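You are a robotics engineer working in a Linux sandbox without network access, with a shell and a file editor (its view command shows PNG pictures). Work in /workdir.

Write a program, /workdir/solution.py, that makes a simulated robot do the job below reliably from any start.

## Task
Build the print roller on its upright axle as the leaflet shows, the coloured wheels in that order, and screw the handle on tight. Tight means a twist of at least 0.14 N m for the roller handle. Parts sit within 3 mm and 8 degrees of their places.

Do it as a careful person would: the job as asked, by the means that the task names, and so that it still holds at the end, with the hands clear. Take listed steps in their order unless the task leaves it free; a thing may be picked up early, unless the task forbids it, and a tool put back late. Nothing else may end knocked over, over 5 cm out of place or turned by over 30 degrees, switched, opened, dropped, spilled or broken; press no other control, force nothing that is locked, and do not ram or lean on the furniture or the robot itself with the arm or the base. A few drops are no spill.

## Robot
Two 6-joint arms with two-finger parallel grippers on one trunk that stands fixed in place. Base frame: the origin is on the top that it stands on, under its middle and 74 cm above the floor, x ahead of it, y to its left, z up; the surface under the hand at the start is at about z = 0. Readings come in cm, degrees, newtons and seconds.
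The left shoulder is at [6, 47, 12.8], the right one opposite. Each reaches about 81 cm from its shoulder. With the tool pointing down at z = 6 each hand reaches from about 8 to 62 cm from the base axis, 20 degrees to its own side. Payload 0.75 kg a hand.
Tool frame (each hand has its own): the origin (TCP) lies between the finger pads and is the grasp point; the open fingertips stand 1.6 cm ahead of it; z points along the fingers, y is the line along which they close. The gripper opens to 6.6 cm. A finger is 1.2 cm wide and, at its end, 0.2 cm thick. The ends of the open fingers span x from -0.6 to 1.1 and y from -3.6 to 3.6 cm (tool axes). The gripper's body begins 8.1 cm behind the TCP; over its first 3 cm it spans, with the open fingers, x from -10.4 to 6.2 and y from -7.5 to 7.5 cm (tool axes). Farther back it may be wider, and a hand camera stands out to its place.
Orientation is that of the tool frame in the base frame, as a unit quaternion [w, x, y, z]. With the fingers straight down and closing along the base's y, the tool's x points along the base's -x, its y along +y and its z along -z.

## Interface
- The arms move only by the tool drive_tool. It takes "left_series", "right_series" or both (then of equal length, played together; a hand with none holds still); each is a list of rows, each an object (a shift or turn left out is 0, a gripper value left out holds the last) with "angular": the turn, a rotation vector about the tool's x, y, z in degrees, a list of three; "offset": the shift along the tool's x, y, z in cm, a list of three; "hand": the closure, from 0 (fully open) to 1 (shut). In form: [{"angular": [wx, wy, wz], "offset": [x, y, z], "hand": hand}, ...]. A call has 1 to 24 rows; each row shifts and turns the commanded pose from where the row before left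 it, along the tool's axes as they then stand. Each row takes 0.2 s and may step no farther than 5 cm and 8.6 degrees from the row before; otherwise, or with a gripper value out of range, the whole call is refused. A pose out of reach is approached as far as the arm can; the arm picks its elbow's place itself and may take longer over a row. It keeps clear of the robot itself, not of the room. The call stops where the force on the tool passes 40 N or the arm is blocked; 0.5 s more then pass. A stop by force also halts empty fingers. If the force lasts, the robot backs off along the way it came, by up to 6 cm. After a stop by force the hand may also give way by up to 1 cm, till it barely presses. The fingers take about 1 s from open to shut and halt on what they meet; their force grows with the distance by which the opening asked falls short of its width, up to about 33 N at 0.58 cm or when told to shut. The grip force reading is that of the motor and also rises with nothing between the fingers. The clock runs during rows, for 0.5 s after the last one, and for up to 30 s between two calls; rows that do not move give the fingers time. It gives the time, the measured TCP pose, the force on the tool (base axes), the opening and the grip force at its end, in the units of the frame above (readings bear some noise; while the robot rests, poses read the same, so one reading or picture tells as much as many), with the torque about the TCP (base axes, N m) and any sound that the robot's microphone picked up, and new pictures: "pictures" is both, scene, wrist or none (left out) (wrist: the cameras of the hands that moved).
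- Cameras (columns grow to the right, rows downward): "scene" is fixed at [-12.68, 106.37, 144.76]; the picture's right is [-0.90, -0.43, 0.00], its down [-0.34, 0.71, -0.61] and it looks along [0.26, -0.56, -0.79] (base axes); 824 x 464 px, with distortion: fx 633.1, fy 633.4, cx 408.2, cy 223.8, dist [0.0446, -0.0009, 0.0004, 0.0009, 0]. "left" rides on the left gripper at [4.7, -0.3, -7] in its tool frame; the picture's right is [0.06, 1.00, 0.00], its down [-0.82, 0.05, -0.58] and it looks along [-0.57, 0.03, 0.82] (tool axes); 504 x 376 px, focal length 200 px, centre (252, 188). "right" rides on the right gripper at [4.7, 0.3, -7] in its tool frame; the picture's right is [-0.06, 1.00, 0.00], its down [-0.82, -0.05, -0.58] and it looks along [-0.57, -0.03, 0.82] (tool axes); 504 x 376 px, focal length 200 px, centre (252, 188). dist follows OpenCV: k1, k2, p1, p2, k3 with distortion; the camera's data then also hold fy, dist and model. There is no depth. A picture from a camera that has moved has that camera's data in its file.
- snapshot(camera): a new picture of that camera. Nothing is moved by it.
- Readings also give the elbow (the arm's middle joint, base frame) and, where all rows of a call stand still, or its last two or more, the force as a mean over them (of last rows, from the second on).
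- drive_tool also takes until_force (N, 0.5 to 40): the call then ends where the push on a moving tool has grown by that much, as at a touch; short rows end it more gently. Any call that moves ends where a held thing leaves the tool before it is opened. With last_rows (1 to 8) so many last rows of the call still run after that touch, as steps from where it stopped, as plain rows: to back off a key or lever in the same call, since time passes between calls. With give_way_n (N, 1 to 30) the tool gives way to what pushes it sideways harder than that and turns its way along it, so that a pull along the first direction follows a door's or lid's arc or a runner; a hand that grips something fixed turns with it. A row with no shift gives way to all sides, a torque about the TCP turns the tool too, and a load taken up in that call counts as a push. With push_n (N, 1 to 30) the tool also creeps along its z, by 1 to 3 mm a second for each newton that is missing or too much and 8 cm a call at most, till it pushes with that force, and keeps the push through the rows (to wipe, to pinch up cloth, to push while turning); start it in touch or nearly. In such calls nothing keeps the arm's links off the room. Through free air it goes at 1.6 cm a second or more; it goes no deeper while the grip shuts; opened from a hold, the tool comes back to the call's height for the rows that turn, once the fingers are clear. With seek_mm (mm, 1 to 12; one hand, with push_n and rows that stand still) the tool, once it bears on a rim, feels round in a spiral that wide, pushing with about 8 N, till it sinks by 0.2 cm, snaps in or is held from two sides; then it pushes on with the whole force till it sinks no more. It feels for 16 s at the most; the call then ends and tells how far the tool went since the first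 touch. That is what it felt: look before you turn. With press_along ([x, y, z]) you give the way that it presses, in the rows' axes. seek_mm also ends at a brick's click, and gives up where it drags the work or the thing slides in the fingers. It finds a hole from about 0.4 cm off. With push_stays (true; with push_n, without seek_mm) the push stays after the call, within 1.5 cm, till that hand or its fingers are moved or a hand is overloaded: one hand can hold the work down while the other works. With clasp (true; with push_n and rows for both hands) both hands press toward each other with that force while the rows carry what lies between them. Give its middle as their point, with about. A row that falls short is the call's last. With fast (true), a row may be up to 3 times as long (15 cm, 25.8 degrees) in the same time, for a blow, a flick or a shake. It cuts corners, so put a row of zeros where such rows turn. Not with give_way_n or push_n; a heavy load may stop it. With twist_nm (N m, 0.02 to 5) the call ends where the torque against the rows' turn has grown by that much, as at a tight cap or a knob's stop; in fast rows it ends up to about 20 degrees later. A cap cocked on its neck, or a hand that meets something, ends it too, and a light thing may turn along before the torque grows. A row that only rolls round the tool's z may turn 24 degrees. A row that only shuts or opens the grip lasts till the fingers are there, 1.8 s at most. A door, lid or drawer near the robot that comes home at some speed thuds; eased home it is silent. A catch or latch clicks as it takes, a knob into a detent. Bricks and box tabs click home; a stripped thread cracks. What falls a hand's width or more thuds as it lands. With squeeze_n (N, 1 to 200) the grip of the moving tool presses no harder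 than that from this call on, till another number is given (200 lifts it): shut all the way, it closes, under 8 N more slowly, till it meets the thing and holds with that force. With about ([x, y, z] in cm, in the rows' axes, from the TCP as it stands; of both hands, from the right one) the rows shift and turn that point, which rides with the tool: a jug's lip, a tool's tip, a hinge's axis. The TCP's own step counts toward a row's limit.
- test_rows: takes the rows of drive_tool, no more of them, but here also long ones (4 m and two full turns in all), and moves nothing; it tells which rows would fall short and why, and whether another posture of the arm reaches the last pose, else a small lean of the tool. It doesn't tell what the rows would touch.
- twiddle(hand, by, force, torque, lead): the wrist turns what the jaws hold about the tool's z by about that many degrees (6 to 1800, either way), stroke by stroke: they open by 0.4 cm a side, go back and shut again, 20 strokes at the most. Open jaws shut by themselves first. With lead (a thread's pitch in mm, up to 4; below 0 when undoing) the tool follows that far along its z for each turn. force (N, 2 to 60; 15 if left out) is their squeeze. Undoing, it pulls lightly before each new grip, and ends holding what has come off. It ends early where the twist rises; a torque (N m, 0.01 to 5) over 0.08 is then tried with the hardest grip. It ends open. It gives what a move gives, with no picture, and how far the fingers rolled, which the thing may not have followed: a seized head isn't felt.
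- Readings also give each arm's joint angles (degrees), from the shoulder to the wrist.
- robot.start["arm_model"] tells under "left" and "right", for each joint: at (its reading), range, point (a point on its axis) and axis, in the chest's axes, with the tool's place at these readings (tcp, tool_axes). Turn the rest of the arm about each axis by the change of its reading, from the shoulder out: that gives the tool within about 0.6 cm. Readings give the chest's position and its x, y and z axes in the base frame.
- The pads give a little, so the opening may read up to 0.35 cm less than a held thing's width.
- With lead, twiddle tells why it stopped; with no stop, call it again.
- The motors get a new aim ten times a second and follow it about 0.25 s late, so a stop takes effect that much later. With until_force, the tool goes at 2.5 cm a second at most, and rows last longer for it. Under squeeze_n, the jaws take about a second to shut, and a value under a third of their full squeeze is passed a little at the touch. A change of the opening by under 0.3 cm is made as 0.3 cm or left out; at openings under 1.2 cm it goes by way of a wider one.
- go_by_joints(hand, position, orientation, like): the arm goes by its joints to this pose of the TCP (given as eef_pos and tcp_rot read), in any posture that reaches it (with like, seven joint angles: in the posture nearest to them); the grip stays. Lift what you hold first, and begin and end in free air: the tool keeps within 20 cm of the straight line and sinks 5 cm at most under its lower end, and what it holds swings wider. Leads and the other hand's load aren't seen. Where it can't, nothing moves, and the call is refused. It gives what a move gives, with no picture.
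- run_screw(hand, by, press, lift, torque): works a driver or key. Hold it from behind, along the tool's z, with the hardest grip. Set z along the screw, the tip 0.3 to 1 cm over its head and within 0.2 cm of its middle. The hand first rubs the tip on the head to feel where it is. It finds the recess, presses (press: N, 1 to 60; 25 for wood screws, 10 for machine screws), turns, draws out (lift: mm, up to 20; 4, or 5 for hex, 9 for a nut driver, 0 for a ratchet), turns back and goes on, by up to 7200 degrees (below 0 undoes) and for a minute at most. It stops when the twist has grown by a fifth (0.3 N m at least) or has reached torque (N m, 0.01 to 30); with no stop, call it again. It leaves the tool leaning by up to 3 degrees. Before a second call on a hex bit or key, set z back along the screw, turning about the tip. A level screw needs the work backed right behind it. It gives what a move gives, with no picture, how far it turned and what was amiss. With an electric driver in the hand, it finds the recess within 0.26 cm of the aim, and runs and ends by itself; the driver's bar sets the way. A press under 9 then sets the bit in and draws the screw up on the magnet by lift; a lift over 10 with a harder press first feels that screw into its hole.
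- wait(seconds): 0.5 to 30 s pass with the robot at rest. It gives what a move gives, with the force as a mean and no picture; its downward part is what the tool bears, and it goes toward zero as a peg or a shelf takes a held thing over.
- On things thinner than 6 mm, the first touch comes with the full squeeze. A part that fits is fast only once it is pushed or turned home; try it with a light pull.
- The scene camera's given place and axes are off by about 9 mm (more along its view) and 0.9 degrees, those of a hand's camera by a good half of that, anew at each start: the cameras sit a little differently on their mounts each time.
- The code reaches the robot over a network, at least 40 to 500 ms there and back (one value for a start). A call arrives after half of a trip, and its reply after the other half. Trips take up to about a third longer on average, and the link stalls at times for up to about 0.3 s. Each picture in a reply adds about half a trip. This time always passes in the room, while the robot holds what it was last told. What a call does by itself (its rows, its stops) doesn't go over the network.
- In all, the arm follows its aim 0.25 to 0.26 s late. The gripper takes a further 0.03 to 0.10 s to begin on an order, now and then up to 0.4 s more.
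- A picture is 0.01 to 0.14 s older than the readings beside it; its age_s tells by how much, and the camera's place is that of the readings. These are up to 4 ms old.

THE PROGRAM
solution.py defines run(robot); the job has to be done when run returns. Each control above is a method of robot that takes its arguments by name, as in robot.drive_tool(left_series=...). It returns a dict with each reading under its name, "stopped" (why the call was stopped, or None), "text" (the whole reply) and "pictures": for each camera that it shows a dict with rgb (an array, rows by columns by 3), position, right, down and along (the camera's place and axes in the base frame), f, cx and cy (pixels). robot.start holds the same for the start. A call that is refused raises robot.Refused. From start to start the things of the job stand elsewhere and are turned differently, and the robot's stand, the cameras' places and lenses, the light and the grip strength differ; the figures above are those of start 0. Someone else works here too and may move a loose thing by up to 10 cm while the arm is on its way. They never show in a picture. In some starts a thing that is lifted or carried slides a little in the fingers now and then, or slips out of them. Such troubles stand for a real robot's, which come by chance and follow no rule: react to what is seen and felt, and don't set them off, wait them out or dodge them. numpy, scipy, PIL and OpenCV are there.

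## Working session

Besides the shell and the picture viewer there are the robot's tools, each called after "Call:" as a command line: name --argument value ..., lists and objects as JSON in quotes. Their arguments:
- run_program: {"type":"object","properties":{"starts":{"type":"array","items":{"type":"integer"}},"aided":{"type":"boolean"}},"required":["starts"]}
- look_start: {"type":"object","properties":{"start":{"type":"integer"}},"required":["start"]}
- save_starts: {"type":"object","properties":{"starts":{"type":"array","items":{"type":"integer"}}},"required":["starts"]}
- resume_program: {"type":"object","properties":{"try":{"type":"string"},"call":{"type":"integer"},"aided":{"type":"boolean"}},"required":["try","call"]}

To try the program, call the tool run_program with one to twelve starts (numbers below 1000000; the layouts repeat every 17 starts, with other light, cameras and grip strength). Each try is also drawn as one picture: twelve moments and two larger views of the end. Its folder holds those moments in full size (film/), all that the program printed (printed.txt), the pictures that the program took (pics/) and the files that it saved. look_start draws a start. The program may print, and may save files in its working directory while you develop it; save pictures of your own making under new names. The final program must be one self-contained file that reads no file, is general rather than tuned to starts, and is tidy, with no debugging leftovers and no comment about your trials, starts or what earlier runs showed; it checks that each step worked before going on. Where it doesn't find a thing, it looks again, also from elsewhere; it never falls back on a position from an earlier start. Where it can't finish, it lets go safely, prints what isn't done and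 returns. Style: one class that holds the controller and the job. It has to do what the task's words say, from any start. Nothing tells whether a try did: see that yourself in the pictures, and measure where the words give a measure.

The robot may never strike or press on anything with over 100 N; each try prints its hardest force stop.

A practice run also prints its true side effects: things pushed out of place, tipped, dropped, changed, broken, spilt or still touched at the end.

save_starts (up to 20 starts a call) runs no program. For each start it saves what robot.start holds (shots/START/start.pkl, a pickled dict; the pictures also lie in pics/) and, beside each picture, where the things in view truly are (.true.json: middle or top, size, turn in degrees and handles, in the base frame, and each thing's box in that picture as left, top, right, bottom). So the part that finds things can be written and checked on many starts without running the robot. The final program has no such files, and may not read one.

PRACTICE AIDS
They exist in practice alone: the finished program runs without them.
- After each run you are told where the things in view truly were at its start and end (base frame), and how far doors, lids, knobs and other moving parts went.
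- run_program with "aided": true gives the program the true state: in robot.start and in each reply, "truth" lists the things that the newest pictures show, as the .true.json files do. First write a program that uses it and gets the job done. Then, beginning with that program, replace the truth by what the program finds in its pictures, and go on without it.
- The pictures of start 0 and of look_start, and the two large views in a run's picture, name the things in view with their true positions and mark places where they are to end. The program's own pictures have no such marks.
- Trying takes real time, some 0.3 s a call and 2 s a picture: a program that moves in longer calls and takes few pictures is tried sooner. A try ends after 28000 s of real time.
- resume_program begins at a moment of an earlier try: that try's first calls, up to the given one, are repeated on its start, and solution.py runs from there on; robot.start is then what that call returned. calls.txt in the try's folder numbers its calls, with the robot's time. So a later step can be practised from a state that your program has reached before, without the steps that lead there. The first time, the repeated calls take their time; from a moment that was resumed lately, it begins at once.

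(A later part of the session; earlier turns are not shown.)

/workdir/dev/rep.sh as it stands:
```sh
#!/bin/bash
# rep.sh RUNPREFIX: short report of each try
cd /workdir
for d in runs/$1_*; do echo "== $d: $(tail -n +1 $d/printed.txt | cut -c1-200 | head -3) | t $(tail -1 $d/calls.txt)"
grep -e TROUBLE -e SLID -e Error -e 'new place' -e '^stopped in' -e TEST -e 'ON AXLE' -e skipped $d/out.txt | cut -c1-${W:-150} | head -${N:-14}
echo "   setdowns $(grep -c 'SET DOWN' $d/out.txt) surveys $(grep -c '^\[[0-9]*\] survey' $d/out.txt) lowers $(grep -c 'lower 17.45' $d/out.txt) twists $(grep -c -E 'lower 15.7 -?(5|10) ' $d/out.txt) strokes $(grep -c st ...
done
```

```bash
cd /workdir; ls; ls runs | tail -20; wc -l src/*; dev/rep.sh 033 | head -150
```

```text
__pycache__
dev
pics
runs
shots
solution.py
src
start0
029_start207
029_start208
029_start209
029_start210
029_start211
030_start3
031_start3
032_start3
033_start300
033_start301
033_start302
033_start303
033_start304
033_start305
033_start306
033_start307
033_start308
033_start309
033_start310
033_start311
  217 src/a_head.py
  297 src/b_robot.py
  359 src/c_vision.py
  647 src/d_job.py
   43 src/z_dev.py
 1563 total
== runs/033_start300: The roller is built and its handle is tight. | t 368 813.3 s drive_tool
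[201] TEST right hand would fall short: row 14 (row 14: the arm would meet the robot's body; short by 3.5 cm and 0.0 degrees; no clear posture reaches
[202] TEST right hand would fall short: row 14 (row 14: the arm would meet the robot's body; short by 3.5 cm and 0.0 degrees; no clear posture reaches
[203] TEST right hand would fall short: row 14 (row 14: the arm would meet the robot's body; short by 3.5 cm and 0.0 degrees; no clear posture reaches
[204] TEST right hand would fall short: row 15 (row 15: the arm would meet the robot's body; short by 3.4 cm and 0.0 degrees; no clear posture reaches
[205] TEST right hand would fall short: row 14 (row 14: the arm would meet the robot's body; short by 3.5 cm and 0.0 degrees; no clear posture reaches
[206] TEST right hand would fall short: row 15 (row 15: the arm would meet the robot's body; short by 3.4 cm and 0.0 degrees; no clear posture reaches
   setdowns 3 surveys 1 lowers 9 twists 2 strokes 5 [368] cpu 42.54
== runs/033_start301: Not finished, as a spacer cannot be found. Parts not on the axle: red wheel, purple wheel, spacer, spacer, end disc, handle. The handle is not screwed home. | t 558 1019.5 s drive_tool
[249]   again 0.58 0.94 1.0 change [-0.09  0.28  5.51 -0.03  0.    0.02] SLID
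[249] TROUBLE the spacer has moved in the fingers
[385] TROUBLE the spacer does not slide on the shaft
[389]   wide 0.57 0.94 1.0 [ -0.41 -51.38  -1.72   0.1    0.04   0.38] SLID
[389] TROUBLE the spacer has moved in the fingers
[408]   again 0.56 0.94 1.0 change [ 0.81 -0.27 -8.74 -0.04 -0.1  -0.06] SLID
[422] TROUBLE the spacer is not seen on the stack
[426] ON AXLE spacer 0.45 0.72 1.0 [ 0.    0.   54.81  0.01 -0.01  5.08]
[429] TROUBLE the right arm cannot go straight there
[433] ON AXLE spacer 0.41 0.72 1.0 [ 0.    0.   33.72  0.04  0.04  5.09]
   setdowns 1 surveys 1 lowers 34 twists 7 strokes 0 [558] cpu 53.43
== runs/033_start302: The roller is built and its handle is tight. | t 537 1087.9 s drive_tool
[100] TROUBLE the green wheel is not where it was
[106] new place green wheel [39.36  1.6   0.8 ] 0.76 0.94
stopped in row 8 (right hand): the held thing left the tool; the commanded pose is now the measured one
[221] TROUBLE the right arm was stopped
[225] new place end disc [29.4  -2.47  0.45] 0.67 0.94
[236]   again 0.55 0.94 1.0 change [-0.74  0.26  5.99  0.02  0.04 -0.03] SLID
[272]   again 0.59 0.95 1.0 change [ -1.15   1.38 -12.77  -0.05   0.29   0.  ] SLID
[272]   wide 0.67 0.95 1.0 [-1.41  0.76 39.44 -0.05  0.24  0.  ] SLID
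[281] TROUBLE the handle is not where it was
[284] new place handle [28.16 22.79  1.28] 0.71 0.95
[439] TROUBLE the handle does not go over the stud
   setdowns 3 surveys 1 lowers 9 twists 0 strokes 5 [537] cpu 53.9
== runs/033_start303: The roller is built and its handle is tight. | t 348 765.4 s drive_tool
[250]   again 0.69 0.95 1.0 change [ 0.35 -0.46  9.23 -0.01 -0.08 -0.  ] SLID
[250] TROUBLE the handle has moved in the fingers
   setdowns 2 surveys 1 lowers 9 twists 1 strokes 5 [348] cpu 36.55
== runs/033_start304: The roller is built and its handle is tight. | t 362 890.4 s drive_tool
   setdowns 1 surveys 1 lowers 9 twists 0 strokes 5 [362] cpu 35.11
== runs/033_start305: The roller is built and its handle is tight. | t 330 732.2 s drive_tool
[79] TROUBLE the yellow wheel is not seen on the stack
[82] ON AXLE yellow wheel 0.65 0.82 1.0 [  0.     0.   -14.47  -0.01  -0.07   0.06]
   setdowns 1 surveys 1 lowers 9 twists 0 strokes 5 [330] cpu 35.81
== runs/033_start306: The roller is built and its handle is tight. | t 370 845.3 s drive_tool
   setdowns 1 surveys 1 lowers 9 twists 1 strokes 5 [370] cpu 35.93
== runs/033_start307: The roller is built and its handle is tight. | t 373 849.1 s drive_tool
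[139] new place red wheel [ 43.77 -12.49   0.8 ] 0.75 0.94
[139] TROUBLE the red wheel is not where it was
   setdowns 2 surveys 1 lowers 9 twists 0 strokes 5 [373] cpu 43.03
== runs/033_start308: The roller is built and its handle is tight. | t 374 958.4 s drive_tool
stopped in row 6 (left hand): the held thing left the tool; the commanded pose is now the measured one
[200] TROUBLE the left arm was stopped
[208] new place spacer [35.46 18.02  0.45] 0.83 0.94
[266] new place handle [39.12  5.26  1.28] 0.7 0.95
[266] TROUBLE the handle is not where it was
   setdowns 1 surveys 1 lowers 11 twists 0 strokes 5 [374] cpu 38.1
== runs/033_start309: The roller is built and its handle is tight. | t 335 781.3 s drive_tool
[63]   again 0.65 0.88 1.0 change [ 0.25 -0.6   6.5   0.    0.01 -0.02] SLID
[63] TROUBLE the yellow wheel has moved in the fingers
[112] TROUBLE the green wheel is not seen on the stack
[115] ON AXLE green wheel 0.51 0.76 1.0 [ 0.    0.    3.93  0.03  0.07 -0.04]
   setdowns 1 surveys 1 lowers 9 twists 0 strokes 5 [335] cpu 37.42
== runs/033_start310: The roller is built and its handle is tight. | t 350 794.5 s drive_tool
   setdowns 2 surveys 1 lowers 9 twists 0 strokes 5 [350] cpu 35.56
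== runs/033_start311: The roller is built and its handle is tight. | t 321 734.3 s drive_tool
   setdowns 1 surveys 1 lowers 9 twists 0 strokes 5 [321] cpu 34.41
```

```bash
cd /workdir; cat src/a_head.py src/b_robot.py
```

```text
"""Builds the print roller on its upright axle and screws the handle on.

Lengths are in cm and angles in degrees; a pose is a 4 x 4 matrix. The arms and the hand cameras are not quite
where they read, so the program calibrates them on what it sees and works in that calibrated frame.
"""
from collections import Counter
from itertools import islice, permutations, product
from types import SimpleNamespace as Record

import cv2
import numpy as np
from scipy.optimize import least_squares
from scipy.spatial.transform import Rotation

# The robot.
HANDS = ("left", "right")
SIDE = {"left": 1, "right": -1}
SHOULDER = {hand: np.array([6.0, 47.0 * SIDE[hand], 12.8]) for hand in HANDS}
UPPER_ARM, FOREARM, WRIST_TO_TOOL = (6.0, 0.0, 30.0), 30.0, 19.97
JOINT_LOW = np.array([-75.5, -100, 23, -120, 14, -168])  # of the left arm; the right one is its mirror image
JOINT_HIGH = np.array([64.5, 67, 165, 120, 116, 168])
JOINT_PACE = np.array([3.0, 3.0, 4.0, 6.0, 6.0, 6.0])  # in one row
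# How far each joint's aim must lie from it, going down and going up: with the tool 40 cm out, and more per 20 cm.
JOINT_LAG = np.array([[(-0.17, -2.0, -0.8, -0.15, -0.2, -0.25), (0.17, -0.15, 0.1, 0.15, 0.2, 0.25)],
                      [(0, -0.9, -0.1, 0, 0, 0), (0, -0.3, -0.1, 0, 0, 0)]])
LAG_DOUBT = np.array([[(0.15, 0.5, 0.3, 0.15, 0.15, 0.15)] * 2, [(0, 0.25, 0.15, 0, 0, 0)] * 2])
ERROR_SIZES = np.array([0.6, 0.4, 0.4, 1.8, 2.0, 2.5,  # joint offsets
                        0.5, 0.5, 0.5, 0.7, 0.7, 0.7,  # turn and shift of the camera on its mount
                        0.6, 0.25, 0.2])  # shift of the shoulder
STRAIGHT_AHEAD = np.array([0.0, 10, 122, 0, 48, 0])  # joints at which the errors together hardly shift the fingers
OPENING = 6.6
TIP_Z, TIP_FAR, TIP_NEAR = 1.6, -0.25, 0.78  # a fingertip's edge in the tool frame, seen from the camera
FAR_EDGE, NEAR_EDGE = (-0.32, 0.08, -1.0), (0.17, 0.54, -1.0)  # the edges that run back from its corners
FINGER_X = (TIP_FAR + TIP_NEAR) / 2
BODY_Z = -8.1
CAMERA_AXIS = np.array([-0.57, 0.0, 0.82])
FINGER_BALLS = np.array([(0.25, 0.2, 1.2, 0.55), (0.25, 0.6, 0.0, 0.9), (0.25, 1.2, -1.8, 1.4), (0.2, 2.0, -4.8, 2.1)])
BODY_BALLS = np.array([(0, y, -10, 2.0) for y in (-6, -3, 3, 6)]  # centre and radius, in the tool frame
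                      + [(x, y, -10, 2.0) for x in (-8.6, -5.5, -2.5) for y in (-1.2, 1.2)]
                      + [(4.6, y, -8.2, 2.0) for y in (-1, 1)] + [(2, 0, -12, 4), (0, 0, -16, 4), (0, 0, -20, 4.5)])
ROBOT_POSTS = [(0, 0, 5.8, 5.5), (0, 0, 4.6, 11), (0, 0, 3.2, 150),  # x, y, radius and top
               (6, 47, 11.2, 8.3), (6, -47, 11.2, 8.3)]
PARKED = (26, 44, 26, 0, -10)  # x, y, z, yaw and pitch of the left hand; the right one is its mirror image
LOOKOUTS = ((24, 40, 26, 10, -5), (38, 28, 26, 100, -8), (30, 20, 26, 0, -24), (24, 27, 26, -45, -25),
            (37, 31, 25, -90, -12), (35, 15, 26, -140, -5), (31, 36, 27, -178, -3))
LOOKOUT_OFFSETS = ((0, 0, 0, 0, 0), (-1, -4, 0, 22, 0), (3, 4, 0, -22, 0))

# The kit. A part's frame lies at its centre, with z along its axis; the handle's bore opens toward -z.
WHEELS = ("yellow wheel", "green wheel", "red wheel", "purple wheel")
SIZES = {**{wheel: (2.54, 1.6) for wheel in WHEELS},  # radius and height
         "spacer": (1.9, 0.9), "end disc": (2.2, 0.9), "handle": (1.5, 5.5)}
STOCK = {**{kind: 1 for kind in SIZES}, "spacer": 3}
HOLE, DISC_BEVEL, HANDLE_FLATS, HANDLE_BEVEL = 1.5, 0.06, 2.57, 0.18
HANDLE_OVERLAP = 4.5  # how far the fingers reach down the handle to turn it
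APPROACH = 6.0  # how far the hand comes straight down to a part, and lifts it
RELAY_COST = 1.6  # of setting a part down and taking it anew, against the strain of a pose
SHAFT, SHAFT_TOP, CHAMFER_TOP = 1.4, 16.7, 17.1
STUD_RADIUS, STUD_TOP = 0.4, 18.4
THREAD_START, THREAD_END = 17.7, 17.2  # levels of the handle's underside
SNUG, TIGHT = 0.11, 0.34  # N m as read at the wrist, its friction included
FLANGE_RADIUS, FLANGE_TOP = 2.2, 7.1
SOCKET_RADIUS, SOCKET_TOP = 2.85, 4.1
LEAFLET_WIDTH, LEAFLET_HEIGHT, LEAFLET_LEAN = 42.0, 30.4, 30.0
WHEEL_PANELS = ((-5.1, 23.5), (15.2, 23.5), (-5.1, 14.6), (15.2, 14.6))  # the new part in steps 2, 4, 6 and 8
TOP_VIEW_PANEL = (15.2, 4.8)

# Colours against the wood of the table: ranges of log red/green, log blue/green, log green and pinkness, which is
# the first plus half the second and hardly changes from wood to grey or in a sheen.
ANY = (-3.0, 3.0)
COLOURS = {
    "yellow wheel": ((-0.28, 0.1), (-3.0, 0.1), (-0.3, 3.0), (-3.0, -0.15)),
    "green wheel": ((-3.0, -0.4), (-0.6, 0.0), (-1.0, 3.0), ANY),
    "red wheel": ((0.4, 3.0), (-0.05, 0.45), (-1.5, 3.0), ANY),
    "purple wheel": ((0.0, 0.45), (0.55, 3.0), (-1.5, 3.0), ANY),
    "spacer": ((-0.32, -0.09), (0.18, 0.48), (-0.3, 3.0), ANY),
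    "end disc": ((-0.1, 0.22), (-0.03, 0.36), (-1.4, 0.15), (0.055, 3.0)),
    "handle": ((-3.0, -0.14), (0.49, 3.0), (-1.7, 3.0), ANY),
}
PRINTED_COLOURS = ((0.03, -0.35), (-0.47, -0.07), (0.45, 0.28), (0.14, 0.76))  # of the wheels on the leaflet


class Trouble(Exception):
    """A step did not work, and may be tried again."""


class Stuck(Exception):
    """The job cannot go on."""


def shift(x=0.0, y=0.0, z=0.0):
    """The pose that shifts by so much; arrays give a stack of poses."""
    offset = np.stack(np.broadcast_arrays(x, y, z), axis=-1)
    pose = np.broadcast_to(np.eye(4), offset.shape[:-1] + (4, 4)).copy()
    pose[..., :3, 3] = offset
    return pose


def turn(axis, angle):
    """The pose that turns about the axis "x", "y" or "z"; an array gives a stack of poses."""
    angle = np.radians(angle)
    i, j = {"x": (1, 2), "y": (2, 0), "z": (0, 1)}[axis]
    pose = np.broadcast_to(np.eye(4), angle.shape + (4, 4)).copy()
    pose[..., i, i] = pose[..., j, j] = np.cos(angle)
    pose[..., j, i] = np.sin(angle)
    pose[..., i, j] = -np.sin(angle)
    return pose


def downward(position, yaw, pitch=0.0):
    """A tool pose with the fingers down; a negative pitch swings them away from the camera's side."""
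    return shift(*position) @ turn("z", yaw) @ turn("y", 180.0 + pitch)


def step_pose(step):
    """The pose of a rotation vector and a shift, given as six numbers."""
    pose = shift(*step[..., 3:].T)
    pose[..., :3, :3] = Rotation.from_rotvec(step[..., :3], degrees=True).as_matrix()
    return pose


def step_between(start, end):
    """The rotation vector and the shift from one pose to another, in the axes of the first."""
    pose = np.linalg.inv(start) @ end
    return np.concatenate([Rotation.from_matrix(pose[..., :3, :3]).as_rotvec(degrees=True), pose[..., :3, 3]], -1)


def place(pose, points):
    """Points of a pose's frame in the frame around it."""
    origin = pose[..., None, :3, 3] if pose.ndim > 2 else pose[:3, 3]
    return np.asarray(points, float) @ np.swapaxes(pose[..., :3, :3], -1, -2) + origin


def heading(vector):
    return np.degrees(np.arctan2(vector[1], vector[0]))


def apart(pose, other):
    """The distance between two poses along the table."""
    return np.linalg.norm((pose - other)[:2, 3])


def alike(pose, other):
    """Whether two poses differ by no more than two measurements of the same one may."""
    step = step_between(pose, other)
    return np.linalg.norm(step[:3]) < 4.5 and np.linalg.norm(step[3:]) < 0.22


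def upright(pose):
    return abs(pose[2, 2]) > 0.7


def top_of(kind, pose):
    return pose[2, 3] + (SIZES[kind][1] / 2 if upright(pose) else SIZES[kind][0])


def wrap(angle, period=360.0):
    return (angle + period / 2) % period - period / 2


def arm_frames(hand, joints):
    """The poses of the forearm and of the tool at these joint angles."""
    waist, shoulder, elbow, roll, wrist, twist = np.moveaxis(joints, -1, 0)
    forearm = shift(*SHOULDER[hand]) @ turn("z", waist) @ turn("y", shoulder) @ shift(*UPPER_ARM) @ turn("y", elbow)
    tool = forearm @ shift(z=FOREARM) @ turn("z", roll) @ turn("y", wrist) @ turn("z", twist) @ shift(z=WRIST_TO_TOOL)
    return forearm, tool


def arm_joints(hand, tool):
    """The joint angles that give this tool pose; out of reach, the arm comes out stretched."""
    x, y, z = np.moveaxis(tool[..., :3, 3] - WRIST_TO_TOOL * tool[..., :3, 2] - SHOULDER[hand], -1, 0)
    upper, crook = np.linalg.norm(UPPER_ARM), np.arctan2(UPPER_ARM[0], UPPER_ARM[2])
    bend = np.arccos(np.clip((x * x + y * y + z * z - upper ** 2 - FOREARM ** 2) / (2 * upper * FOREARM), -1, 1))
    lean = np.arctan2(np.hypot(x, y), z) - np.arctan2(FOREARM * np.sin(bend), upper + FOREARM * np.cos(bend))
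    waist, shoulder, elbow = np.degrees([np.arctan2(y, x), lean - crook, bend + crook])
    rest = turn("y", -shoulder - elbow) @ turn("z", -waist) @ tool
    wrist = np.degrees([np.arctan2(rest[..., 1, 2], rest[..., 0, 2]), np.arccos(np.clip(rest[..., 2, 2], -1, 1)),
                        np.arctan2(rest[..., 2, 1], -rest[..., 2, 0])])
    return np.stack([waist, shoulder, elbow, *wrist], axis=-1)


def line(start, end, count=6):
    """Samples of a straight edge, as rows of point and tangent."""
    start, end = np.array(start, float), np.array(end, float)
    points = np.linspace(start, end, count + 2)[1:-1]
    return np.c_[points, np.tile((end - start) / np.linalg.norm(end - start), (count, 1))]


def arc(radius, z, count, middle=0.0, span=360.0):
    """Samples of an arc round the z axis, as rows of point and tangent."""
    angle = np.radians(middle + span * (np.arange(count) - (count - 1) / 2) / count)
    cos, sin, zero = np.cos(angle), np.sin(angle), np.zeros(count)
    return np.c_[radius * cos, radius * sin, zero + z, -sin, cos, zero]


def polygon(flats, z, sides):
    """The corners of a regular polygon that has flats across the y axis."""
    return arc(flats / 2 / np.cos(np.pi / sides), z, sides, middle=90.0)[:, :3]


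def solid_edges(rings, eye, count, creases=True):
    """Samples of the edges that an eye sees of the convex solid that these polygons span, the lowest first.

    Without creases, the edges inside its outline are left out unless they run along z.
    """
    rings = np.array(rings)
    levels, sides = rings.shape[:2]
    faces = [[(0, i) for i in reversed(range(sides))], [(levels - 1, i) for i in range(sides)]]
    faces += [[(k, i), (k, (i + 1) % sides), (k + 1, (i + 1) % sides), (k + 1, i)]
              for k in range(levels - 1) for i in range(sides)]
    edges = Counter()
    for face in faces:
        a, b, c = (rings[corner] for corner in face[:3])
        if np.cross(b - a, c - b) @ (eye - a) > 0:
            edges.update(tuple(sorted(edge)) for edge in zip(face, face[1:] + face[:1]))
    return np.vstack([line(rings[a], rings[b], count) for (a, b), shared in sorted(edges.items())
                      if np.linalg.norm(rings[a] - rings[b]) > 0.5
                      and (creases or shared == 1 or np.allclose(rings[a][:2], rings[b][:2]))])


class RollerBuilder:
    """The controller of both arms, and the job."""

    def __init__(self, robot):
        self.robot = robot
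        self.random = np.random.default_rng(1)
        self.arms = {hand: Record(errors=np.zeros(15), lag=JOINT_LAG.copy(), course=np.ones(6, int), load=None,
                                  doubt=np.diag(np.r_[np.zeros(6), LAG_DOUBT.ravel() ** 2]), parked=False, tried=[],
                                  wood=np.array([0.2, -0.33, 4.9], np.float32)) for hand in HANDS}
        self.read(robot.start)
        for hand, arm in self.arms.items():
            picture = robot.start["pictures"][hand]
            camera = np.r_[np.array([picture[key] for key in ("right", "down", "along", "position")]).T, [[0, 0, 0, 1]]]
            arm.mount = step_pose(step_between(arm_frames(hand, arm.joints)[1], camera))
            self.guess_aim(hand)
        self.sightings, self.parts, self.stack, self.last_seen = [], [], [], {}
        self.axle = self.leaflet = None
        self.centred = False  # whether the top of the stack has been measured since it was last touched
        self.unchecked = False  # whether a part has left the fingers at the axle and has not been looked for there

    # ---- The arms ----

    def read(self, reply):
        for hand, arm in self.arms.items():
            pose = shift(*reply[f"{hand}_eef_pos"])
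            pose[:3, :3] = Rotation.from_quat(np.roll(reply[f"{hand}_tcp_rot"], -1)).as_matrix()
            arm.joints = arm_joints(hand, pose)
            arm.opening = reply[f"{hand}_gripper_width"]
        return reply

    def tool(self, hand, joints=None):
        """The calibrated pose of the tool, now or at these joint readings."""
        arm = self.arms[hand]
        joints = arm.joints if joints is None else joints
        return shift(*arm.errors[12:]) @ arm_frames(hand, joints + arm.errors[:6])[1]

    def joints_for(self, hand, tool):
        """The joint readings at which the tool has this calibrated pose."""
        errors = self.arms[hand].errors
        return arm_joints(hand, shift(*-errors[12:]) @ tool) - errors[:6]

    def mount(self, hand):
        """The calibrated pose of the camera in the tool frame."""
        arm = self.arms[hand]
        return shift(*arm.errors[9:12]) @ arm.mount @ step_pose(np.r_[arm.errors[6:9], 0, 0, 0])

    def rows(self, hand, aims):
        """The rows that take the hand's aim through these poses, with long steps split."""
        poses = [self.arms[hand].aim]
        for aim in aims:
            step = step_between(poses[-1], aim)
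            pieces = int(max(np.linalg.norm(step[:3]) / 8.4, np.linalg.norm(step[3:]) / 4.9)) + 1
            poses += list(poses[-1] @ step_pose(np.linspace(0, 1, pieces + 1)[1:, None] * step))
        steps = step_between(np.array(poses[:-1]), np.array(poses[1:]))
        return [{"angular": step[:3].tolist(), "offset": step[3:].tolist()} for step in steps]

    def drive(self, hand, rows, look=False, **options):
        """Plays rows in as many calls as they need; gives the last reply."""
        for first in range(0, len(rows), 24):
            if look and first + 24 >= len(rows):
                options["pictures"] = "wrist"
            reply = self.read(self.robot.drive_tool(**{f"{hand}_series": rows[first:first + 24]}, **options))
            if reply["stopped"] or "out of reach" in reply["text"]:
                say("STOP", reply["text"])  #dbg
                self.guess_aim(hand)
                raise Trouble(f"the {hand} arm was stopped")
        return reply

    def lag_terms(self, hand, joints):
        """The matrix that turns the arm's table of lags into the lag of each joint on its present course."""
        reach = np.linalg.norm(arm_frames(hand, joints)[1][:2, 3] - SHOULDER[hand][:2])
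        course = self.arms[hand].course
        return np.kron([1, reach / 20 - 2], np.c_[np.diag(1 - course), np.diag(course)])

    def aim_for(self, hand, joints):
        return arm_frames(hand, joints + self.lag_terms(hand, joints) @ self.arms[hand].lag.ravel())[1]

    def guess_aim(self, hand):
        """Guesses the robot's own aim where it is not known: at the start, after a stop and after its own skills."""
        arm = self.arms[hand]
        arm.aim = arm.anchor = self.aim_for(hand, arm.joints)
        arm.doubt[:6] = arm.doubt[:, :6] = 0
        arm.doubt[:6, :6] = np.diag([1.0, 1.0, 1.0, 0.3, 0.3, 0.6])

    def learn_lag(self, hand, wanted):
        """A Kalman step on the lags and on the guessed aim, from how far a free move ended off its goal."""
        arm = self.arms[hand]
        nudged = arm.anchor @ step_pose(0.01 * np.eye(6)) @ np.linalg.inv(arm.anchor) @ arm.aim
        effect = np.c_[100 * (arm_joints(hand, nudged) - arm_joints(hand, arm.aim)).T, -self.lag_terms(hand, wanted)]
        gain = arm.doubt @ effect.T @ np.linalg.inv(effect @ arm.doubt @ effect.T + 0.05 * np.eye(6))
        change = gain @ (arm.joints - wanted)
        arm.doubt = arm.doubt - gain @ effect @ arm.doubt + np.diag(np.r_[np.zeros(6), LAG_DOUBT.ravel() ** 2 / 200])
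        arm.aim = arm.anchor @ step_pose(change[:6]) @ np.linalg.inv(arm.anchor) @ arm.aim
        arm.lag += change[6:].reshape(arm.lag.shape)

    def follow(self, hand, path, opening=None, look=False, free=True):
        """Follows a path of joint readings, aiming ahead of each joint by its lag; may give a view at the end."""
        arm = self.arms[hand]
        aims = []
        for change, joints in zip(np.diff([arm.joints, *path], axis=0), path):
            arm.course = np.where(abs(change) > 0.01, change > 0, arm.course)
            aims.append(self.aim_for(hand, joints))
        rows = self.rows(hand, aims) + [{}]
        if opening is not None:
            rows[0]["hand"] = 1 - opening / OPENING
        arm.aim = aims[-1]
        reply = self.drive(hand, rows, look)
        say("   follow", hand, len(rows), "t", reply["time_s"], "miss", arm.joints - path[-1], "xyz", self.tool(hand)[:3, 3] - self.tool(hand, path[-1])[:3, 3], "F", reply[hand + "_force"], "w", arm.opening, "course", arm.course)  #dbg
        if free:
            self.learn_lag(hand, path[-1])
        return self.take_view(hand, reply["pictures"][hand]) if look else None

    @staticmethod
    def eased(length):
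        """Shares of a way for rows of a mean length of one, slow at both ends."""
        count = int(length) + 1
        return (1 - np.cos(np.pi * np.arange(1, count + 1) / count)) / 2

    def glide(self, hand, goal, pace=1.2, **options):
        """Moves the tool straight to a pose, by about so many cm a row."""
        start = self.tool(hand)
        step = step_between(start, goal)
        shares = self.eased(max(np.linalg.norm(step[:3]) / 4, np.linalg.norm(step[3:])) / pace)
        path = self.joints_for(hand, start @ step_pose(shares[:, None] * step))
        leap = np.abs(np.diff([self.arms[hand].joints, *path], axis=0)).max()
        if self.joint_margin(hand, path[-1]) < -5 or leap > 30:
            raise Trouble(f"the {hand} arm cannot go straight there")
        return self.follow(hand, path, **options)

    def miss(self, hand, goal, point=(0, 0, 0)):
        """How far a point of the tool frame is from where it would be with the tool at the goal."""
        return place(self.tool(hand), point) - place(goal, point)

    def settle(self, hand, goal, tolerance=0.1, point=(0, 0, 1), tries=6):
        """Nudges the tool in free air until friction leaves it close enough to the goal."""
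        arm, joints, extra = self.arms[hand], self.joints_for(hand, goal), np.zeros(6)
        for _ in range(tries):
            short = joints - arm.joints
            if np.linalg.norm(self.miss(hand, goal, point) * (1, 1, 0.5)) < tolerance and np.abs(short).max() < 1.0:
                break
            onward = (short > 0) == arm.course
            short = np.where(abs(short) > np.where(onward, 0.06, 0.14), short, 0)
            extra = np.where(onward | (short == 0), np.clip(extra + 0.8 * short, -1.5, 1.5), 0)
            arm.course = np.where(short == 0, arm.course, short > 0)
            aim = self.aim_for(hand, joints + extra)
            rows, arm.aim = self.rows(hand, [aim]), aim
            self.drive(hand, rows + [{}])
            say("      nudge", arm.joints - joints, self.miss(hand, goal, point), arm.course)  #dbg

    def grip(self, hand, opening, **options):
        """Moves the fingers alone."""
        return self.drive(hand, [{"hand": 1 - opening / OPENING}, {}], **options)

    def roll(self, hand, angle, **options):
        """Turns the tool about its own axis; gives the reply."""
        count = int(abs(angle) / 12) + 1
        rows = [{"angular": [0, 0, angle / count]}] * count + [{}] * 3
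        reply = self.read(self.robot.drive_tool(**{f"{hand}_series": rows}, **options))
        self.arms[hand].aim = self.arms[hand].aim @ turn("z", angle)
        if reply["stopped"]:
            self.guess_aim(hand)
            if "torque" not in reply["stopped"]:
                raise Trouble(f"the {hand} arm was stopped")
        return reply

    def look(self, hand):
        self.drive(hand, [{}])
        return self.take_view(hand, self.robot.snapshot(camera=hand)["pictures"][hand])

    # ---- Keeping clear ----

    @staticmethod
    def joint_margin(hand, joints):
        joints = joints * (SIDE[hand], 1, 1, 1, 1, 1)
        return np.minimum(joints - JOINT_LOW, JOINT_HIGH - joints).min(axis=-1)

    def posts(self, *ignored):
        """The things on the table as upright posts; until the axle is found, one low post covers the whole table."""
        if self.axle is None:
            return np.array(ROBOT_POSTS + [(0, 0, 200, STUD_TOP + 1)])
        posts = list(ROBOT_POSTS)
        if not any(thing is self.axle for thing in ignored):
            tiers = [(SOCKET_RADIUS, min(self.stack_top(), THREAD_END)), (1.0, STUD_TOP)]
            tiers += [(1.6, THREAD_START + SIZES["handle"][1])] * ("handle" in self.stack)
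            posts += [(*self.axle.pose[:2, 3], *tier) for tier in tiers]
        for part in self.parts:
            if not any(thing is part for thing in ignored):
                middles = place(part.pose, [(0, 0, -1.4), (0, 0, 1.4)] if part.kind == "handle" else [(0, 0, 0)])
                posts += [(x, y, SIZES[part.kind][0] + 0.2, top_of(part.kind, part.pose)) for x, y, _ in middles]
        return np.array(posts)

    def room_at(self, points, posts):
        """The distance from points to the nearest post or to the leaflet."""
        aside = np.linalg.norm(points[..., None, :2] - posts[:, :2], axis=-1) - posts[:, 2]
        above = points[..., None, 2] - posts[:, 3]
        room = np.where((aside > 0) & (above > 0), np.hypot(aside, above), np.maximum(aside, above)).min(axis=-1)
        return np.minimum(room, self.off_leaflet(points) - 0.5)

    def off_leaflet(self, points):
        """How far points lie outside the leaflet and the space behind it."""
        if self.leaflet is None:
            return np.full(points.shape[:-1], np.inf)
        x, y, z = np.moveaxis(place(np.linalg.inv(self.leaflet.pose), points), -1, 0)
        sin, cos = np.sin(np.radians(LEAFLET_LEAN)), np.cos(np.radians(LEAFLET_LEAN))
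        return np.max([abs(x) - LEAFLET_WIDTH / 2, z * sin - y * cos, z - LEAFLET_HEIGHT * cos], axis=0)

    def clearance(self, hand, joints, opening, posts, load=None):
        """The least gap between the arm, with what it holds, and the things around it, at each set of joints."""
        fingers = FINGER_BALLS + (0, opening / 2, 0, 0)
        balls = np.r_[BODY_BALLS, fingers, fingers * (1, -1, 1, 1)]
        if load:
            radius, height = SIZES[load.kind]
            if load.kind == "handle":
                middles, size = [(0, 0, z) for z in (-1.5, 0, 1.5)], radius
            else:
                middles, size = arc(radius - height / 2, 0, 10)[:, :3], height / 2
            balls = np.r_[balls, np.c_[place(load.grip, middles), np.full(len(middles), size)]]
        forearm = place(arm_frames(hand, joints)[0], [(0, 0, z) for z in (0, 8, 16, 24)])
        points = np.concatenate([forearm, place(self.tool(hand, joints), balls[:, :3])], axis=-2)
        radii = np.r_[np.full(4, 4.5), balls[:, 3]]
        over_table = (points[..., 2] - radii)[..., :4 + len(BODY_BALLS)].min(axis=-1)
        return np.minimum((self.room_at(points, posts) - radii).min(axis=-1), over_table)

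    def strain(self, hand, tools, opening, posts):
        """A cost for each tool pose that grows near joint limits and obstacles, and is endless at them."""
        joints = self.joints_for(hand, tools)
        margin, gap = self.joint_margin(hand, joints), self.clearance(hand, joints, opening, posts)
        cost = np.maximum(0, 1 - margin / 14) ** 2 + np.maximum(0, 1.2 - gap / 2) ** 2 + (joints[..., 3] / 90) ** 2
        return np.where((margin > 0) & (gap > 0.15), cost, np.inf)

    def route(self, hand, goal, opening, then=()):
        """A clear path of joints to a tool pose, from which the poses after it are in reach; or None."""
        arm, posts = self.arms[hand], np.r_[self.posts(), [(0, 0, 200, 2.0)]]
        ends = np.array([arm.joints, self.joints_for(hand, goal)])
        gaps, tools = self.clearance(hand, ends, opening, posts, arm.load), self.tool(hand, ends)

        def clear(path):
            """Whether it keeps 2 cm off everything, or less only near an end that is itself closer."""
            away = np.linalg.norm(self.tool(hand, path)[:, None, :3, 3] - tools[:, :3, 3], axis=2)
            wanted = np.minimum(2.0, (np.minimum(gaps - 0.2, 0.75 * gaps) + 0.1 * away).min(axis=1))
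            return (self.clearance(hand, path, opening, posts, arm.load) > wanted).all()

        for scatter in (0, 2, 4):
            firsts, lasts = ([[]] + [[via] for via in self.vias(hand, tool, scatter) if clear(np.linspace(end, via, 9))]
                             for end, tool in zip(ends, tools))
            paths = [self.through([ends[0], *first, *last, ends[1]]) for first, last in product(firsts, lasts)]
            for path in islice(filter(clear, sorted(paths, key=len)), 2):
                samples = path[::-len(path) // 16][::-1]
                if self.in_reach(hand, [*samples, *(self.joints_for(hand, pose) for pose in then)]):
                    say("scatter", scatter) if scatter else 0  #dbg
                    return path
        return None

    def vias(self, hand, tool, scatter):
        """Joints that a path may pass on its way to or from a tool pose: above it, and scattered by so many rows."""
        inward = np.r_[SHOULDER[hand][:2] - tool[:2, 3], 0] / np.linalg.norm(SHOULDER[hand][:2] - tool[:2, 3])
        moves = [pull * inward + (0, 0, max(0, height - tool[2, 3]))
                 for height, pull in ((14, 0), (24, 0), (24, 7), (28, 0), (28, 14), (24, -7))]
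        vias = self.joints_for(hand, shift(*np.transpose(moves)) @ tool).repeat(7 if scatter else 1, axis=0)
        vias += scatter * JOINT_PACE * self.random.normal(size=vias.shape)
        return vias[self.joint_margin(hand, vias) > 0]

    def through(self, corners):
        """A path of joints through these, with one set for each row."""
        marks = np.r_[0, np.cumsum(np.linalg.norm(np.diff(corners, axis=0) / JOINT_PACE, axis=1) + 1e-6)]
        along = self.eased(marks[-1] + 1) * marks[-1]
        return np.transpose([np.interp(along, marks, joint) for joint in np.transpose(corners)])

    def in_reach(self, hand, path):
        """Whether the robot would take the arm through these joints without meeting itself."""
        poses = np.array([self.arms[hand].aim, *arm_frames(hand, np.array(path))[1]])
        rows = [{"angular": step[:3].tolist(), "offset": step[3:].tolist()}
                for step in step_between(poses[:-1], poses[1:])]
        text = self.robot.test_rows(**{f"{hand}_series": rows})["text"]
        if "fall short" in text: say("TEST", text)  #dbg
        return "fall short" not in text

    def travel(self, hand, path, opening=None):
        """Follows a route and gives a view from its end."""
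        self.arms[hand].parked = False
        return self.follow(hand, path, opening, look=True)

    @staticmethod
    def station(hand, x, y, z, yaw, pitch):
        """A pose that is given for the left hand, or its mirror image for the right one."""
        return downward((x, y * SIDE[hand], z), yaw * SIDE[hand], pitch)

    def park(self, hand):
        arm = self.arms[hand]
        if not arm.parked:
            path = self.route(hand, self.station(hand, *PARKED), arm.opening)
            if path is None:
                raise Trouble(f"the {hand} arm finds no way back")
            self.follow(hand, path)
            arm.parked = True
```

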